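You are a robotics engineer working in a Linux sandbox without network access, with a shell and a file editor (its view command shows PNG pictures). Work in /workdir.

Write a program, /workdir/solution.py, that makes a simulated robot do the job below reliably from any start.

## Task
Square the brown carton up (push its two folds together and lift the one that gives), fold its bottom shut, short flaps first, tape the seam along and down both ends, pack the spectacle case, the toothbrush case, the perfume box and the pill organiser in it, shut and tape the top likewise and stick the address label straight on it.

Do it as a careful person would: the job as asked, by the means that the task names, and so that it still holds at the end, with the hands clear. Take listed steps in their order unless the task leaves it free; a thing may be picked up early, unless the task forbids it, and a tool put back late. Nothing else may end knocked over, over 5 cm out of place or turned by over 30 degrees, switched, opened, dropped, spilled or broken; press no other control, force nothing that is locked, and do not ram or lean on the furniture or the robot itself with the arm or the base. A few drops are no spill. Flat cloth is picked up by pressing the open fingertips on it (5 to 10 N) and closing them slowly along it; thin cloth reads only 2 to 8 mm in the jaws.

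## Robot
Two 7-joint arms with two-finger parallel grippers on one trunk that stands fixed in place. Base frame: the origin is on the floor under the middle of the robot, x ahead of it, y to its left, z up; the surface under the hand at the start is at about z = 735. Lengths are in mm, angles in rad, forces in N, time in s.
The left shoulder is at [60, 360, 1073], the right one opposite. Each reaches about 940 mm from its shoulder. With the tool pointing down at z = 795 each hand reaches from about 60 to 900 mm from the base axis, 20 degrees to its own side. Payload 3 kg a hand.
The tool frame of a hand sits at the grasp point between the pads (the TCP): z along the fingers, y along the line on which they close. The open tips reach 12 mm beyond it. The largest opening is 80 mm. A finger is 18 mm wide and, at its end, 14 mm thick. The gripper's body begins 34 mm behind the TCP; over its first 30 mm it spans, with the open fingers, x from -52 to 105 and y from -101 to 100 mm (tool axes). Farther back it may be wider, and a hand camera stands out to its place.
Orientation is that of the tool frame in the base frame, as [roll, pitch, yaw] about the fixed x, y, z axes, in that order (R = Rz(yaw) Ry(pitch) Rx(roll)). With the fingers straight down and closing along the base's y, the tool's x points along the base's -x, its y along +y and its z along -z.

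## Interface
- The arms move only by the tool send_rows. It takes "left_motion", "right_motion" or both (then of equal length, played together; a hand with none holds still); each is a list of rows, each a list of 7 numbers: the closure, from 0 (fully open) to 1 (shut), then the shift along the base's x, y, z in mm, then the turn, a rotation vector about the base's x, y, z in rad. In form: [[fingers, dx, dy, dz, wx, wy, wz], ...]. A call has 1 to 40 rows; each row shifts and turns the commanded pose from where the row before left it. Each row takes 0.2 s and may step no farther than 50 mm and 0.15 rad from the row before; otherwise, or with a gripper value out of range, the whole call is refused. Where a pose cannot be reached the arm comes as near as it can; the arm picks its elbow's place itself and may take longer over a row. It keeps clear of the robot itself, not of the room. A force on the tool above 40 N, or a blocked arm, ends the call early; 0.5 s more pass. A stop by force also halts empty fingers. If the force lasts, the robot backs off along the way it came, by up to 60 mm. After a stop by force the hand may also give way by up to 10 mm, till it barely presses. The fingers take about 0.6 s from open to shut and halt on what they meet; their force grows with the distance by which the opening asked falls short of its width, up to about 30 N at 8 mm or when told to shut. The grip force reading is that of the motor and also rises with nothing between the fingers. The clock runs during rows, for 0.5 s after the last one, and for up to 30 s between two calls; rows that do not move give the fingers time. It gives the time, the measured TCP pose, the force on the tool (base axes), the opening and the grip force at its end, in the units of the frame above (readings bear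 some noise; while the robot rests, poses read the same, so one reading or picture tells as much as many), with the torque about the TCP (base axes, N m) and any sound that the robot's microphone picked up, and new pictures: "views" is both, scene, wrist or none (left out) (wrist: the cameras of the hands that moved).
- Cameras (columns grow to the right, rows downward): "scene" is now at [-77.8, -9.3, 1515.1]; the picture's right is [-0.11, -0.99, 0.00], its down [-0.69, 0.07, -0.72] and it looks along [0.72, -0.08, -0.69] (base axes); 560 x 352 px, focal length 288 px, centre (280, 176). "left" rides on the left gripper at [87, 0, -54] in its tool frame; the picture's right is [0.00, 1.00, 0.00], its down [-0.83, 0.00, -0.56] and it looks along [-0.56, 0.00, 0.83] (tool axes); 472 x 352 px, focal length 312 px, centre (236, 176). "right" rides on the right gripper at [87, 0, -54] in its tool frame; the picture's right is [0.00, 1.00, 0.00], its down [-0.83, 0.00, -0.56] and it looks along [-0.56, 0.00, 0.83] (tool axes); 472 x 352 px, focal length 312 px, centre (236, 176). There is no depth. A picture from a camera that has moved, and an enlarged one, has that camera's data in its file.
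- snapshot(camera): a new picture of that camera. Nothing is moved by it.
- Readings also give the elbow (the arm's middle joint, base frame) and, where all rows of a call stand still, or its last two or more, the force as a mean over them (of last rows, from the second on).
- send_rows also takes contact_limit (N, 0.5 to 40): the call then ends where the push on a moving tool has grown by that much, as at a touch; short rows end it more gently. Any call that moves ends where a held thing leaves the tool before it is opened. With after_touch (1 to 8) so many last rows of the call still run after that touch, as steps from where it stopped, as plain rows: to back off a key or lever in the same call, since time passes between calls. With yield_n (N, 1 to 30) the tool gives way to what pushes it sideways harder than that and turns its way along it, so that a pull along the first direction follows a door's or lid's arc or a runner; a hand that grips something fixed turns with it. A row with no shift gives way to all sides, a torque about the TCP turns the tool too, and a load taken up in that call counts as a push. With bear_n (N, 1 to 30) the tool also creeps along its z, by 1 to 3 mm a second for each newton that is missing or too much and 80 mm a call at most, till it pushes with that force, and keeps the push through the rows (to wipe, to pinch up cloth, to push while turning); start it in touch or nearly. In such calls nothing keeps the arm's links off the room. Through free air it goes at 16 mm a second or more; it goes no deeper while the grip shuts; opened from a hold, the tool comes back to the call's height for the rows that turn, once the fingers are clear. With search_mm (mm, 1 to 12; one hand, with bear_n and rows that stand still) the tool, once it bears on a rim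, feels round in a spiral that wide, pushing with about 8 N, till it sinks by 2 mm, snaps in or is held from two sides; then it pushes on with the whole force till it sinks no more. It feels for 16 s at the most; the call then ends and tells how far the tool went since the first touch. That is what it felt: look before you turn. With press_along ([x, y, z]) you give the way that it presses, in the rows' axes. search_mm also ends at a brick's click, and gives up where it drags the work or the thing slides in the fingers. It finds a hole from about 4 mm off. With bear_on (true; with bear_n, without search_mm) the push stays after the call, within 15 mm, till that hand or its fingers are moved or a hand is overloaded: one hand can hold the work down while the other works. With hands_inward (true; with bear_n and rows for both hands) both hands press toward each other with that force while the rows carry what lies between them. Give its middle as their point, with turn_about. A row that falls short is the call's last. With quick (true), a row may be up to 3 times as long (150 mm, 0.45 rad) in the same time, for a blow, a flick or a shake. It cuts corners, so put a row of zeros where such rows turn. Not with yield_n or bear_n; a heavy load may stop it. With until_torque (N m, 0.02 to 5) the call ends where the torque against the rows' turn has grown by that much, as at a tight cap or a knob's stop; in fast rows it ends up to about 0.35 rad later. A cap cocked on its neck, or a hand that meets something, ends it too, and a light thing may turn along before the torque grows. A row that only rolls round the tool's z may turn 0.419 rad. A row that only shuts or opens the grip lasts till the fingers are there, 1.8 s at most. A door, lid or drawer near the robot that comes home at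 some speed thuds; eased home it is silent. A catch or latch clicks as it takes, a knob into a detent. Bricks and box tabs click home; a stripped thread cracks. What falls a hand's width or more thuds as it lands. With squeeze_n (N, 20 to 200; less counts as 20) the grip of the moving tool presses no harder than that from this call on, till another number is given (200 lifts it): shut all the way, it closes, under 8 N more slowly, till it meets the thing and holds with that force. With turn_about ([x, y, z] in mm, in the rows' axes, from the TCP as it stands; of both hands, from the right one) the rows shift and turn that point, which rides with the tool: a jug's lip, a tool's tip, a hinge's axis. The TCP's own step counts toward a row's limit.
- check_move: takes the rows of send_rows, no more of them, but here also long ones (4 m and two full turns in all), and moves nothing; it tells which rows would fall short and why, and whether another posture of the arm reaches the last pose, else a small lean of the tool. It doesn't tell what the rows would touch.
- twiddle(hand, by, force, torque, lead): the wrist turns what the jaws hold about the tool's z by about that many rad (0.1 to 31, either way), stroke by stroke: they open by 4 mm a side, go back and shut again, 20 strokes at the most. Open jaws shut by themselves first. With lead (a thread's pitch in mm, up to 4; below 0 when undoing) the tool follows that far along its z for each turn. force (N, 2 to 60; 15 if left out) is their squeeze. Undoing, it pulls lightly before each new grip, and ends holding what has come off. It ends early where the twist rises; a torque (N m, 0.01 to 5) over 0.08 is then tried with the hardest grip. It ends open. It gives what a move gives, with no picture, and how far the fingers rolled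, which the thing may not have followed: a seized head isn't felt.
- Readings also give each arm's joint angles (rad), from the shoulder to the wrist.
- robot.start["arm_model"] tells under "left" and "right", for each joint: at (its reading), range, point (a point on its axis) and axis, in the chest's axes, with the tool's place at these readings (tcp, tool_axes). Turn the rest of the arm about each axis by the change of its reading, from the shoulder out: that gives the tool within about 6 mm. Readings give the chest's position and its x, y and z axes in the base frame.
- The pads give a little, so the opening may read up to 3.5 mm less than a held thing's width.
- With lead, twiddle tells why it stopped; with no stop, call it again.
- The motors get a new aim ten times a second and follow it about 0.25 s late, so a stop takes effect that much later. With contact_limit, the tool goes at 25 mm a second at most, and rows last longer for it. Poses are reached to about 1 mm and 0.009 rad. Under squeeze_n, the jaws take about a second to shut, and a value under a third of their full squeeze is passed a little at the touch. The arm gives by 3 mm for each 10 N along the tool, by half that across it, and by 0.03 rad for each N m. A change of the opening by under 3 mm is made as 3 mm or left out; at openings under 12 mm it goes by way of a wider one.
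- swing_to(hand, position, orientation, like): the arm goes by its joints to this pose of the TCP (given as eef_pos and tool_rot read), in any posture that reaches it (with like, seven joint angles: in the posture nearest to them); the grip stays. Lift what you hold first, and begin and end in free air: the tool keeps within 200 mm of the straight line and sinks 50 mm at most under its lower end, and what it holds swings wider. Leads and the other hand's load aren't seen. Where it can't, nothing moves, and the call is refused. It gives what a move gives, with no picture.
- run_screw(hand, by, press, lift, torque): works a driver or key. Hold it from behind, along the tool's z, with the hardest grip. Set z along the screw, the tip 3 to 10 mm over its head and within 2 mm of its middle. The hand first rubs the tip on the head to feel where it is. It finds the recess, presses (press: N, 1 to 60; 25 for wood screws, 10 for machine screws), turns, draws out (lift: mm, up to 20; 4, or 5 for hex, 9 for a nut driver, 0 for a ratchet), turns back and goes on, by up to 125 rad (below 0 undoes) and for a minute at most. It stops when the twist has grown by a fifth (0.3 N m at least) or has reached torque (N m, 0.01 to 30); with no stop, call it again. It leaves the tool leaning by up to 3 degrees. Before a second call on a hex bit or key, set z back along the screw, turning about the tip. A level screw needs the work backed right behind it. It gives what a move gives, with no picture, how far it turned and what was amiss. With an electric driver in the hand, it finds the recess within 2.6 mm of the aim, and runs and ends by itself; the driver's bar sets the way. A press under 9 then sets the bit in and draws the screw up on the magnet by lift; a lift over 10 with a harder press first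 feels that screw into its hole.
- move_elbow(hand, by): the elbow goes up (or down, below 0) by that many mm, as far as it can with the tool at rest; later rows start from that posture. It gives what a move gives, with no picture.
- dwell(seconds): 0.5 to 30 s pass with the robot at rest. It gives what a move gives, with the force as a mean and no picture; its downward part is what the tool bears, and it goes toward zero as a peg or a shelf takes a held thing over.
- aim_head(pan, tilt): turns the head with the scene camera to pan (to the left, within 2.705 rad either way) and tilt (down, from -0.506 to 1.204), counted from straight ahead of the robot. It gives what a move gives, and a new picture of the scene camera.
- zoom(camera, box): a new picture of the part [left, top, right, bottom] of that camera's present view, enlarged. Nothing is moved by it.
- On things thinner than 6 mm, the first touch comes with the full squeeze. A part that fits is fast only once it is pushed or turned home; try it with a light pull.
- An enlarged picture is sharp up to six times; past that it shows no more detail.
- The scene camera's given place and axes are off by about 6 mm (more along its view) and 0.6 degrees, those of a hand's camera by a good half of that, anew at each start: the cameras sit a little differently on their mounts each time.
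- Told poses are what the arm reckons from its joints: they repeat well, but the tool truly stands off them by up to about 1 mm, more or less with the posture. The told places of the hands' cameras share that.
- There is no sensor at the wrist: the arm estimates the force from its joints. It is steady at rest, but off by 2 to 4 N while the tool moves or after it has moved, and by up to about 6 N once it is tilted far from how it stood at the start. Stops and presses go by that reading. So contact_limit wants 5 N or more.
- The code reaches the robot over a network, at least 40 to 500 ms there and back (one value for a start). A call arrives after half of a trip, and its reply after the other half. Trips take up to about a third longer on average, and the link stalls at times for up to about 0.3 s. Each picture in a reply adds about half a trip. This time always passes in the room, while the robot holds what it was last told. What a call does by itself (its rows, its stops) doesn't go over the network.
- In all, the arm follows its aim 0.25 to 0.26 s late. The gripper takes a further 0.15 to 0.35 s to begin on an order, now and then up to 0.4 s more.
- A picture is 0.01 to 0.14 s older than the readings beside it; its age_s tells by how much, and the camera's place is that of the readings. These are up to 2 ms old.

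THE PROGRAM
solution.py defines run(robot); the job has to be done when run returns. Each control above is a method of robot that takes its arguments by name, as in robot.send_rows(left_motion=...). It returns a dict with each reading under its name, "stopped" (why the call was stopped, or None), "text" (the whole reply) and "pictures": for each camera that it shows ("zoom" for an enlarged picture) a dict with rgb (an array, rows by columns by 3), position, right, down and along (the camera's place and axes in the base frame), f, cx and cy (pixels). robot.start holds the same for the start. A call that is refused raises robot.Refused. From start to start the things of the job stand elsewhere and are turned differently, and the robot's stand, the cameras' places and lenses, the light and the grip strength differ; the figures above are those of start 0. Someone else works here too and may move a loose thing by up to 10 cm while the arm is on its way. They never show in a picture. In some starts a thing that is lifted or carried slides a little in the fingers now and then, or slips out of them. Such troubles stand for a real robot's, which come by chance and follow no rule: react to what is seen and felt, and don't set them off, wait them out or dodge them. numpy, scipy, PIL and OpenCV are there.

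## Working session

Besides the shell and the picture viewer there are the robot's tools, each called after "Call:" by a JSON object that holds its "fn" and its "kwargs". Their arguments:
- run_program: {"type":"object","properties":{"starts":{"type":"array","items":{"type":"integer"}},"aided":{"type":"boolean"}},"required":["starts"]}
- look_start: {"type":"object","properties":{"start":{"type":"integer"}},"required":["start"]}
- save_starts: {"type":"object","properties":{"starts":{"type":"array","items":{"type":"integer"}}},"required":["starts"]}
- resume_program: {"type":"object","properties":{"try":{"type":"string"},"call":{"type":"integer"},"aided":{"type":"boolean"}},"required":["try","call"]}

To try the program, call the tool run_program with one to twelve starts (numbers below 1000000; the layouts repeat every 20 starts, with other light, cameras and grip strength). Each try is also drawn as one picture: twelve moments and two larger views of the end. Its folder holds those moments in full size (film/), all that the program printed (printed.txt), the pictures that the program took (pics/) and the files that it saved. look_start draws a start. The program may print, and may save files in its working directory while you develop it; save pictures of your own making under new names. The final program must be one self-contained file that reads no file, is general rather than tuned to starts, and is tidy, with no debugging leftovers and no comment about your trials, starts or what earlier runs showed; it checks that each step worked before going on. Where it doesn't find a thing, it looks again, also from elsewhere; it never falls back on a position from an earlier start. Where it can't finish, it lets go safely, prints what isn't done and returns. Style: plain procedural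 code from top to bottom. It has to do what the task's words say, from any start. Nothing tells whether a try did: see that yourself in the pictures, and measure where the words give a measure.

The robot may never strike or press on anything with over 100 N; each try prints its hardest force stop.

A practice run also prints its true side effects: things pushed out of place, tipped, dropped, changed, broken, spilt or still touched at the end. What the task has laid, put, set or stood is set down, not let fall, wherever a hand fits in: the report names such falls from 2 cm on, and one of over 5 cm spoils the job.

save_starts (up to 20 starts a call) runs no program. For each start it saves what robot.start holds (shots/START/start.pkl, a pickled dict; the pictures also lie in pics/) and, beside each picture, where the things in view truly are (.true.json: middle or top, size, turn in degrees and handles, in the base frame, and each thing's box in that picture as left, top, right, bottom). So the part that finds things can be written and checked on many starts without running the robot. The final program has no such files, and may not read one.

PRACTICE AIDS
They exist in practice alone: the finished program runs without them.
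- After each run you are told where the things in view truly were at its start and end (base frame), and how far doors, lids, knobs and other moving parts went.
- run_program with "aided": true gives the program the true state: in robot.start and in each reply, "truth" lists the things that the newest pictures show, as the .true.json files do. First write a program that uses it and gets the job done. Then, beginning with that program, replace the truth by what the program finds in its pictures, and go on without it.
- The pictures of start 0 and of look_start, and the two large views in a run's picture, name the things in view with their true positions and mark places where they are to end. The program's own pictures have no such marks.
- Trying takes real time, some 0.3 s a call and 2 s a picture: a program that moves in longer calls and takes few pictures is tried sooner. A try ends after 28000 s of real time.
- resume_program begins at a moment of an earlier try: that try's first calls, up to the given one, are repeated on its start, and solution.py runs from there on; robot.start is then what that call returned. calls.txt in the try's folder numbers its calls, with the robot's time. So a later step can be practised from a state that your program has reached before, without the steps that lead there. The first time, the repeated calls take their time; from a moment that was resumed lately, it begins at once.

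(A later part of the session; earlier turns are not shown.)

```bash
cd /workdir; wc -l src/*; cat src/a_base.py src/b_kin.py src/c_models.py src/d_see.py
```

```text
   99 src/a_base.py
  113 src/b_kin.py
   77 src/c_models.py
  199 src/d_see.py
  223 src/e_routes.py
  228 src/f_move.py
  141 src/g_look.py
  565 src/h_steps.py
   91 src/i_label.py
   27 src/z_run.py
 1763 total
"""Make up a flat carton, pack it, tape it and label it with two arms.

Lengths are in mm, forces in N, joint angles in rad and all other angles in degrees.
A pose is (position, rotation matrix); a waypoint may add the closure of the fingers.
Things are modelled as sets of boxes, which serve both to find them in pictures and to keep clear of them.
"""
from itertools import product

import cv2
import numpy as np
from scipy.optimize import least_squares
from scipy.spatial.transform import Rotation

HANDS = ('left', 'right')
UP = np.array([0., 0., 1.])
TABLE, TABLE_LENGTH = 735., 1100.

# The latest readings, the commanded poses and what is known of the cameras and the things.
S = {}


# ---------------------------------------------------------------- geometry

def vec(*values):
    return np.array(values, float)


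def unit(v):
    return v / np.linalg.norm(v)


def sin(angle):
    return np.sin(np.radians(angle))


def cos(angle):
    return np.cos(np.radians(angle))


def turn(axis, angle):
    return Rotation.from_rotvec(unit(axis) * np.radians(angle)).as_matrix()


def heading(yaw):
    """The level direction of this yaw and the one to its right."""
    return vec(cos(yaw), sin(yaw), 0), vec(sin(yaw), -cos(yaw), 0)


def wrap(angle, period=180):
    return (angle + period / 2) % period - period / 2


def tool(z, side):
    """Tool orientation with the fingers along z and the camera toward side."""
    z = unit(z)
    x = unit(side - z * (side @ z))
    return np.column_stack([x, np.cross(z, x), z])


def other_way(route):
    """The same route with the two fingers swapped."""
    return [(w[0], w[1] * vec(-1, -1, 1), *w[2:]) for w in route]


def between(a, b, step, angle):
    """Poses from a (left out) to b in steps of at most step mm and angle rad."""
    shift, spin = b[0] - a[0], Rotation.from_matrix(b[1] @ a[1].T).as_rotvec()
    n = int(max(np.linalg.norm(shift) / step, np.linalg.norm(spin) / angle)) + 1
    return [(a[0] + shift * s, Rotation.from_rotvec(spin * s).as_matrix() @ a[1]) for s in np.arange(1, n + 1) / n]


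def dense(route, step=40, angle=.15):
    return [route[0][:2]] + [p for a, b in zip(route, route[1:]) for p in between(a, b, step, angle)]


CORNERS = np.array([[i, j, k] for i in (0, 1) for j in (0, 1) for k in (0, 1)], float)


def block(low, high, axes=np.eye(3), origin=0.):
    """The eight corners of the box from low to high, in axes given as rows."""
    return origin + (np.array(low) + CORNERS * np.subtract(high, low)) @ np.array(axes)


def stand(boxes, x, y, yaw):
    """Boxes given in a thing's own frame, put on the table at this place."""
    return np.array(boxes) @ turn(UP, yaw).T + vec(x, y, TABLE)


def distance(points, boxes):
    """How far each point lies outside the nearest of the boxes (below 0 inside)."""
    nearest = np.full(points.shape[:-1], 999.)
    for box in boxes:
        sides = box[[4, 2, 1]] - box[0]
        size = np.linalg.norm(sides, axis=1)
        out = np.abs((points - box.mean(0)) @ (sides.T / size)) - size / 2
        nearest = np.minimum(nearest, np.linalg.norm(np.maximum(out, 0), axis=-1) + np.minimum(out.max(-1), 0))
    return nearest


# ---------------------------------------------------------------- the arms' kinematics

LIMITS = np.array([[-2.862, 2.862], [-1.727, 1.727], [-2.862, 2.862], [.105, 3.036],
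                   [-2.862, 2.862], [-.575, 3.124], [-3.647, 2.076]])
SHOULDER = {'left': vec(60, 360, 1073), 'right': vec(60, -360, 1073)}
SENSE = {'left': vec(-1, 1, -1, 1, -1, 1, -1), 'right': np.ones(7)}
LINKS = np.array([[0, 0, 0], [0, 0, 0], [0, 0, 316], [82.5, 0, 0], [-82.5, 0, 384], [0, 0, 0], [-88, 0, 0]])
REST = vec(0, -.5, 0, 1.9, 0, 1.74, 0)
# Balls that fill an arm, as (link, centre, radius), and a hand without its fingers, as (centre, radius).
ARM_BALLS = [(2, (0, 0, 0), 58), (2, (0, 0, -100), 62), (3, (0, 68, 0), 50), (3, (0, -68, 0), 50),
             (3, (-82.5, 0, 80), 60), (4, (0, 0, -200), 62), (4, (0, 0, 0), 58), (4, (0, 85, 0), 48),
             (4, (0, -85, 0), 48), (6, (0, 0, -35), 50), (6, (0, 0, 60), 50)]
ARM_RADII = np.array([ball[2] for ball in ARM_BALLS])
HAND_BALLS = np.array([(0, y, z, r) for y in (-80, -54, -27, 0, 27, 54, 80) for z, r in ((-56, 23), (-80, 27))]
                      + [(-37, 0, -60, 15), (-37, 0, -80, 15), (55, 0, -68, 16), (86, 0, -62, 19)])


def about(axis, angles):
    matrix = np.zeros(np.shape(angles) + (3, 3))
    j, k = (axis + 1) % 3, (axis + 2) % 3
    matrix[..., axis, axis] = 1
    matrix[..., j, j] = matrix[..., k, k] = np.cos(angles)
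    matrix[..., k, j] = np.sin(angles)
    matrix[..., j, k] = -np.sin(angles)
    return matrix


def chain(hand, q):
    """The frames of the seven joints and of the tool, for any array of postures."""
    q = q * SENSE[hand]
    p, R, frames = SHOULDER[hand], np.eye(3), []
    for i in range(7):
        p = p + R @ LINKS[i]
        R = R @ about(1 if i % 2 else 2, q[..., i])
        frames.append((p + 0 * R[..., 0], R))
    return frames + [(p + 207 * R[..., 2], R)]


def arm_balls(hand, q):
    frames = chain(hand, q)
    return np.stack([frames[i][0] + frames[i][1] @ vec(*centre) for i, centre, _ in ARM_BALLS], -2)


def hand_balls(p, R, closure=0.):
    """Rows of centre and radius that fill a hand with its fingers."""
    half = 40 * (1 - closure)
    fingers = [(0, side * (half + r - 1), z, r) for side in (1, -1) for z, r in ((5, 8), (-9, 10), (-24, 13))]
    balls = np.vstack([fingers, HAND_BALLS])
    return np.c_[p + balls[:, :3] @ R.T, balls[:, 3]]


def swept(route):
    """The balls of a hand all along a route."""
    return np.vstack([hand_balls(*route[0])] + [hand_balls(p, R, *b[2:]) for a, b in zip(route, route[1:]) for p, R in between(a, b, 12, .12)])


def specks(boxes):
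    """Balls of no size all over the boxes."""
    shares = np.mgrid[0:1:9j, 0:1:3j, 0:1:3j].reshape(3, -1).T
    return np.vstack([np.c_[box[0] + shares @ (box[[4, 2, 1]] - box[0]), 0 * shares[:, 0]] for box in boxes])


def room(balls, boxes, by=0.):
    """The least gap between the boxes and the balls, shifted by so much; it is exact up to 30 mm."""
    low = balls[balls[:, 2] - balls[:, 3] < np.max(boxes, axis=(0, 1))[2] + 30]
    return (distance(low[:, :3] + by, boxes) - low[:, 3]).min(initial=30)


def postures(hand, p, R, n=120):
    """All postures that reach a pose, for n angles of the last joint."""
    q7 = np.tile(np.linspace(-np.pi, np.pi, n, endpoint=False), 4)
    wrist_over, shoulder = np.repeat([0, 0, 1, 1], n), np.repeat([1, -1, 1, -1], n)
    R6 = R @ about(2, -q7)
    wrist = p - 207 * R[:, 2] + 88 * R6[..., 0] - SHOULDER[hand]
    a, b = 316 * 384 - 82.5 ** 2, 82.5 * 700
    with np.errstate(invalid='ignore', divide='ignore'):
        q4 = np.arctan2(b, a) + np.arccos(((wrist ** 2).sum(1) - 2 * 82.5 ** 2 - 316 ** 2 - 384 ** 2) / 2 / np.hypot(a, b))
        u = about(1, -q4) @ vec(82.5, 0, 316) + LINKS[4]
        w = np.einsum('nji,nj->ni', R6, wrist)
        q5 = np.arcsin(-w[:, 1] / u[:, 0])
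    q5 = np.where(wrist_over, np.pi - q5, q5)
    q6 = np.arctan2(u[:, 0] * np.cos(q5), u[:, 2]) - np.arctan2(w[:, 0], w[:, 2])
    z = R6 @ about(1, -q6) @ about(2, -q5) @ about(1, -q4)
    q1 = np.arctan2(shoulder * z[:, 1, 2], shoulder * z[:, 0, 2])
    q2 = shoulder * np.arccos(np.clip(z[:, 2, 2], -1, 1))
    q3 = np.arctan2(shoulder * z[:, 2, 1], -shoulder * z[:, 2, 0])
    q = np.stack([q1, q2, q3, q4, q5, q6, q7], 1) * SENSE[hand]
    q = wrap(q[np.isfinite(q).all(1)] - LIMITS.mean(1), 2 * np.pi) + LIMITS.mean(1)
    return q[((q > LIMITS[:, 0]) & (q < LIMITS[:, 1])).all(1)]


def in_reach(hand, waypoint):
    """Whether the arm gets there without stretching out straight."""
    return (postures(hand, *waypoint[:2])[:, 3] > .75).any()


def track(hand, q, poses):
    """The joint paths (pose, posture, joint) that the arm takes along the poses from the postures q."""
    q, path = np.atleast_2d(q), []
    for p, R in poses:
        for _ in range(3):
            frames = chain(hand, q)
            tip, facing = frames[-1]
            axes = np.stack([frames[i][1][..., 1 if i % 2 else 2] * SENSE[hand][i] for i in range(7)], 1)
            arms = tip[:, None] - np.stack([frames[i][0] for i in range(7)], 1)
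            J = np.concatenate([np.cross(axes, arms) / 1000, axes], 2)
            error = np.concatenate([(p - tip) / 1000, Rotation.from_matrix(R @ facing.transpose(0, 2, 1)).as_rotvec()], 1)
            change = J @ np.linalg.solve(J.transpose(0, 2, 1) @ J + 1e-4 * np.eye(6), error[..., None])
            q = q + np.clip(change[..., 0], -.3, .3)
        path.append(q)


# ---------------------------------------------------------------- the things

# The carton: half its inside length and width, half the walls' height, the flaps' length, the card's thickness.
HALF_LONG, HALF_WIDE, HALF_HIGH, FLAP, CARD = 120., 85., 50.5, 85., 3.5
SHORT_HINGE = HALF_HIGH - CARD
# The height of the upper hinge line over the table, on the other flaps and on the closed bottom.
RIM = {False: 2 * HALF_HIGH + FLAP + .5, True: 2 * HALF_HIGH + 2}
# The upper flaps' angles inward, from the right long one round by the short one ahead.
OPEN, TUCKED, SPREAD, SHUT = (0, 0, 0, 0), (0, 60, 0, 60), (-64, 0, -64, 0), (90, 90, 90, 90)
# The things to pack, in order: their size, and how much smaller their round edges make them look.
ITEMS = {'spectacle case': ((145, 52, 34), 10), 'perfume box': ((85, 45, 36), 2),
         'toothbrush case': ((185, 32, 26), 7), 'pill organiser': ((125, 34, 22), 5)}
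# How high the label lies on its feeder, and how far to the right of the seam its middle is to go.
LABEL_HEIGHT, LABEL_LANE = 75., -43.
# The tape gun lies on its side. Its frame: from the middle of the handle, x toward the roller, z up.
GUN_HEIGHT = 29.
ROLLER = vec(236, -33, 0)
GUN = np.array([block((-57, -10, -14), (70, 10, 14)), block((0, -1, -25), (134, 1, 25), turn(UP, 59.7), vec(167.5, 64.7, 0))]
               + [block((-52, -14, -26), (52, 14, 26), turn(UP, a), vec(130.5, 26, 0)) for a in range(0, 180, 30)])
# What its side plate leaves in sight when it lies overturned.
OVERTURNED_GUN = np.array([block((-57, -10, -21), (54, 10, 7))]
                          + [[(130.5 + side * half, y, z) for half, y in edges for side in (1, -1) for z in (-27, 23)]
                             for edges in (((50, -43), (37, -65)), ((37, -65), (14, -78)))])


def panels(corners, hinge, lower, upper):
    """The walls round these four corners and their flaps, folded inward by the given angles (None for no flap)."""
    boxes = []
    for i in range(4):
        start, along = corners[i], corners[(i + 1) % 4] - corners[i]
        length = np.linalg.norm(along)
        along = along / length
        out = np.cross(along, hinge)
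        boxes.append(block((0, 0, -HALF_HIGH), (length, CARD, HALF_HIGH), (along, out, hinge), start))
        for way, angle in ((-hinge, lower[i]), (hinge, upper[i])):
            if angle is not None:
                axes = along, out * cos(angle) + way * sin(angle), way * cos(angle) - out * sin(angle)
                boxes.append(block((2.5, 0, 0), (length - 2.5, CARD, FLAP), axes, start + way * (SHORT_HINGE if i % 2 else HALF_HIGH)))
    return np.array(boxes)


def flat_carton(x, y, yaw):
    """The carton lying flat about the middle between its folds; its own y runs to the fold that lies on the table."""
    low, lifted = CARD, CARD + 2 * HALF_WIDE * sin(2)
    corners = [vec(0, 205, low), vec(0, -35, low), vec(0, -205, lifted), vec(0, 35, lifted)]
    return stand(panels(corners, vec(-1, 0, 0), [0] * 4, [0] * 4), x, y, yaw)


def carton(x, y, yaw, right=0., ahead=0., left=0., behind=0., shear=0., upright=False):
    """The standing carton, its seam along yaw, with the angles of its upper flaps."""
    z, lean = RIM[upright] - HALF_HIGH, HALF_WIDE * sin(shear)
    corners = [vec(a * HALF_LONG + b * lean, b * HALF_WIDE * cos(shear), z) for a, b in ((-1, -1), (1, -1), (1, 1), (-1, 1))]
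    return stand(panels(corners, UP, [90 if upright else 0] * 4, [right, ahead, left, behind]), x, y, yaw)


def brick(x, y, yaw, size):
    return stand([block((-size[0] / 2, -size[1] / 2, 0), (size[0] / 2, size[1] / 2, size[2]))], x, y, yaw)


def gun(x, y, yaw):
    return stand(GUN + UP * GUN_HEIGHT, x, y, yaw)


def overturned_gun(x, y, yaw):
    return stand(OVERTURNED_GUN + UP * GUN_HEIGHT, x, y, yaw)


def label(x, y, yaw, height=LABEL_HEIGHT):
    """The label, its long side along yaw."""
    return stand([block((-57, -38, height - .3), (57, 38, height))], x, y, yaw)


def feeder(x, y, yaw):
    """The feeder under the label at this place, with the label's free end."""
    return stand([block((-33, -60, 0), (85, 60, LABEL_HEIGHT)), block((-57, -38, LABEL_HEIGHT - 3), (0, 38, LABEL_HEIGHT))], x, y, yaw)


# ---------------------------------------------------------------- pictures

# Colours against the table's grey, as (least hue, most hue, least saturation, most saturation, least brightness).
COLOURS = {'carton': (15, 48, .25, 9, .08), 'tape': (20, 47, .78, 9, .1), 'gun': (-15, 50, .52, 9, .08),
           'hub': (-20, 17, .45, 9, .12),
           'spectacle case': (-170, -105, .22, 9, .1), 'perfume box': (-55, 4, .12, .55, .45),
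           'toothbrush case': (155, 205, .32, 9, .1), 'pill organiser': (46, 75, .65, 9, .2),
           'label': (-180, 180, 0, .2, 1.22), 'paper': (-180, 180, 0, .22, .65), 'not dark': (-180, 180, 0, 9, .65)}


def project(view, points, mount=None):
    """Pixels and depths of points; mount is the camera's error as a shift and a rotation vector."""
    mount = S['mount'][view['camera']] if mount is None else mount
    local = ((points - view['position']) @ view['axes'].T - mount[:3]) @ Rotation.from_rotvec(mount[3:]).as_matrix()
    depth = np.maximum(local[..., 2:], 5.)
    return view['f'] * local[..., :2] / depth + vec(view['cx'] - .5, view['cy'] - .5), depth[..., 0]


def on_level(view, pixel, z):
    """Where the ray through a pixel meets the height z."""
    mount = S['mount'][view['camera']]
    ray = vec(pixel[0] + .5 - view['cx'], pixel[1] + .5 - view['cy'], view['f'])
    ray = Rotation.from_rotvec(mount[3:]).apply(ray) @ view['axes']
    origin = view['position'] + mount[:3] @ view['axes']
    return origin + ray * (z - origin[2]) / min(ray[2], -1e-6)


def sample(image, pixels):
    """An image's values at these pixels, and nan outside it."""
    grid = np.clip(pixels, -9, 9999).astype(np.float32).reshape(-1, 1 if pixels.ndim < 3 else pixels.shape[-2], 2)
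    values = cv2.remap(image.astype(np.float32), grid, None, cv2.INTER_LINEAR, borderValue=(np.nan,) * 3)
    return values.reshape(pixels.shape[:-1] + image.shape[2:])


def silhouette(view, boxes):
    image = np.zeros(view['rgb'].shape[:2], np.uint8)
    for pixels in project(view, boxes)[0]:
        cv2.fillConvexPoly(image, cv2.convexHull(np.clip(pixels * 8, -1e5, 1e5).astype(np.int32)), 1, shift=3)
    return image


def hidden_by_robot(view):
    """The pixels that the robot itself covers."""
    hidden = np.zeros(view['rgb'].shape[:2], np.uint8)
    for hand in HANDS:
        p, R = pose(hand)
        half = S[hand + '_width'] / 2
        fingers = [block((-11, side * (half - 1), -36), (11, side * (half + thick), tip), R.T, p)
                   for side in (1, -1) for thick, tip in ((18, 14), (30, -12))]
        hidden |= silhouette(view, np.array(fingers))
        if hand == view['camera']:
            continue
        arm = np.c_[arm_balls(hand, joints(hand)), ARM_RADII]
        limbs = [np.linspace(arm[i], arm[j], 6) for i, j in ((0, 1), (4, 5), (5, 7), (5, 8), (6, 9), (9, 10))]
        balls = np.vstack(limbs + [arm, hand_balls(p, R)[6:]])
        for pixel, depth, radius in zip(*project(view, balls[:, :3]), balls[:, 3]):
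            if depth > radius and np.abs(pixel).max() < 1e4:
                cv2.circle(hidden, (int(pixel[0]), int(pixel[1])), int(view['f'] * (radius + 6) / depth), 1, -1)
    return hidden > 0


def make_view(camera, picture):
    view = dict(picture, camera=camera, axes=np.array([picture[k] for k in ('right', 'down', 'along')], float))
    view['hidden'] = hidden_by_robot(view)
    return view


def set_white(views):
    """Take a camera's grey from the middle of the table."""
    near, right, left = S['table']
    grid = np.mgrid[near + 20:near + 340:40j, right + 230:left - 100:60j].reshape(2, -1).T
    points = np.c_[grid, np.full(len(grid), TABLE)]
    colours = np.vstack([sample(np.where(v['hidden'][..., None], np.nan, v['rgb']), project(v, points)[0]) for v in views])
    logs = np.log(colours[np.isfinite(colours).all(1)] + 5)
    greys = logs[np.ptp(logs, axis=1) < .28]
    white = np.median(greys if len(greys) > 20 else logs, axis=0)
    for reach in (.2, .12, .08):
        off = logs - white
        near = (np.ptp(off, axis=1) < reach) & (np.abs(off[:, 1]) < .3)
        white = np.median(logs[near], axis=0) if near.any() else white
    S['white'][views[0]['camera']] = np.exp(white) - 5


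def mask(view, colour):
    """Which pixels have this colour."""
    if colour not in view:
        light = cv2.GaussianBlur(view['rgb'].astype(np.float32), (0, 0), .8) / S['white'][view['camera']]
        r, g, b = np.log(light + .02).transpose(2, 0, 1)
        x, y = (2 * r - g - b) / 6 ** .5, (g - b) / 2 ** .5
        hue0, hue1, pale, deep, dark = COLOURS[colour]
        saturation = np.hypot(x, y)
        view[colour] = (((np.degrees(np.arctan2(y, x)) - hue0) % 360 <= hue1 - hue0) & (saturation >= pale) & (saturation < deep)
                        & (light.max(2) > dark))
    return view[colour]


def outline(view, boxes, colour, reach):
    """Match points on the outline of the boxes with the nearest border of the colour, within reach mm.

    Gives the points (as two corners and a share), the normals in mm a pixel, the matched pixels and the number tried.
    """
    pixels = project(view, boxes)[0]
    ends, shares = [], []
    for k, corners in enumerate(pixels):
        hull = cv2.convexHull(corners.astype(np.float32), returnPoints=False)[:, 0]
        for i, j in zip(hull, np.roll(hull, -1)):
            n = min(int(np.linalg.norm(corners[j] - corners[i]) / 5), 150)
            ends += [(8 * k + i, 8 * k + j)] * n
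            shares += list((np.arange(n) + .5) / n)
    ends, shares = np.array(ends + [(0, 7)]), np.array(shares + [.5])[:, None]
    a, b = boxes.reshape(-1, 3)[ends.T]
    at, depth = project(view, a + (b - a) * shares)
    along = np.diff(pixels.reshape(-1, 2)[ends], axis=1)[:, 0]
    normal = along[:, ::-1] * vec(1, -1) / (np.linalg.norm(along, axis=1, keepdims=True) + 1e-9)
    scale = depth / view['f']
    offsets = np.linspace(-1, 1, 41) * np.maximum(reach / scale, 2.5)[:, None]
    lines = at[:, None] + offsets[..., None] * normal[:, None]
    seen = (sample(silhouette(view, boxes), at + 2.5 * normal) < .1) & (sample(view['hidden'], lines).sum(1) == 0)
    profile = sample(cv2.GaussianBlur(mask(view, colour).astype(np.float32), (0, 0), 1), lines) - .5
    steps = (profile[:, :-1] >= 0) & (profile[:, 1:] < 0)
    rows, i = np.arange(len(at)), np.where(steps, np.abs(np.arange(40) - 19.5), 99).argmin(1)
    found = seen & steps[rows, i]
    part = profile[rows, i] / (profile[rows, i] - profile[rows, i + 1] + 1e-9)
    border = lines[rows, i] + part[:, None] * (lines[rows, i + 1] - lines[rows, i])
    return ends[found], shares[found], (normal * scale[:, None])[found], border[found], seen.sum()


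def fit(model, guess, spread, colour, views, reaches=(14, 8, 4), cameras=()):
    """Fit model(*values) to the borders of a colour, and with it the mounts of the named cameras.

    The values stay within about spread of the guess. Gives them and the share of the outline that matches.
    """
    n = len(guess)
    values = np.r_[guess, np.zeros(6 * len(cameras))]
    prior = values.copy()
    spread = np.r_[spread, np.ravel([vec(4, 4, 7, .008, .008, .008) * (1 if c == 'scene' else .55) for c in cameras])]

    def errors(values):
        corners = model(*values[:n]).reshape(-1, 3)
        mounts = dict(zip(cameras, values[n:].reshape(-1, 6)))
        out = []
        for view, (ends, shares, normal, border, _) in zip(views, matches):
            a, b = corners[ends.T]
            out.append(((project(view, a + (b - a) * shares, mounts.get(view['camera']))[0] - border) * normal).sum(1))
        return np.concatenate(out)

    def cost(values):
        off = errors(values)
        return np.r_[np.sign(off) * np.sqrt(np.log1p((off * 4 / reach) ** 2)), 2 * (values - prior) / spread]

    for reach in reaches:
        matches = [outline(view, model(*values[:n]), colour, reach) for view in views]
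        values = least_squares(cost, values, x_scale=spread, max_nfev=12).x
        S['mount'].update(zip(cameras, values[n:].reshape(-1, 6)))
    return values[:n], (np.abs(errors(values)) < 2.5).sum() / max(sum(match[4] for match in matches), 25)


def search(model, starts, colour, views):
    """From each start, shift and turn the model till it covers the most of the colour; the best come first."""
    gains = [np.where(view['hidden'], 0, mask(view, colour) * 2 - 1).astype(np.int8) for view in views]

    def cover(values):
        boxes = model(*values)
        return sum((silhouette(view, boxes) * gain).sum() for view, gain in zip(views, gains))

    results = []
    for start in starts:
        values = np.array(start, float)
        best = cover(values)
        for step in (24, 12, 6, 3):
            for _ in range(8):
                trials = values + np.eye(3, len(values))[[0, 1, 2, 0, 1, 2]] * vec(1, 1, .6, -1, -1, -.6)[:, None] * step
                scores = [cover(trial) for trial in trials]
                if max(scores) <= best:
                    break
                values, best = trials[np.argmax(scores)], max(scores)
        results.append((best, values))
    return [values for _, values in sorted(results, key=lambda result: -result[0])]


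def on_feeder(view, place):
    """The share of the feeder round a label at this place that is dark, as it should be."""
    rim = (silhouette(view, feeder(*place[:2], 0)) > silhouette(view, label(*place[:2], 0))) & ~view['hidden']
    return (rim & ~mask(view, 'not dark')).sum() / max(rim.sum(), 1)


def patches(view, colour, z, area):
    """The places, at height z, of the patches of a colour that are about area mm2 large in the picture."""
    image = cv2.morphologyEx((mask(view, colour) & ~view['hidden']).astype(np.uint8), cv2.MORPH_OPEN, np.ones((2, 2), np.uint8))
    _, _, stats, middles = cv2.connectedComponentsWithStats(image)
    found = []
    for pixels, middle in zip(stats[1:, cv2.CC_STAT_AREA], middles[1:]):
        place = on_level(view, middle, z)
        ratio = pixels * (project(view, place)[1] / view['f']) ** 2 / area
        if .15 < ratio < 3 and 380 < place[0] < 1200 and abs(place[1]) < 850 and (colour != 'label' or on_feeder(view, place) > .45):
            found.append((abs(np.log(ratio)), place))
    return [place for _, place in sorted(found, key=lambda patch: patch[0])[:4]]
```

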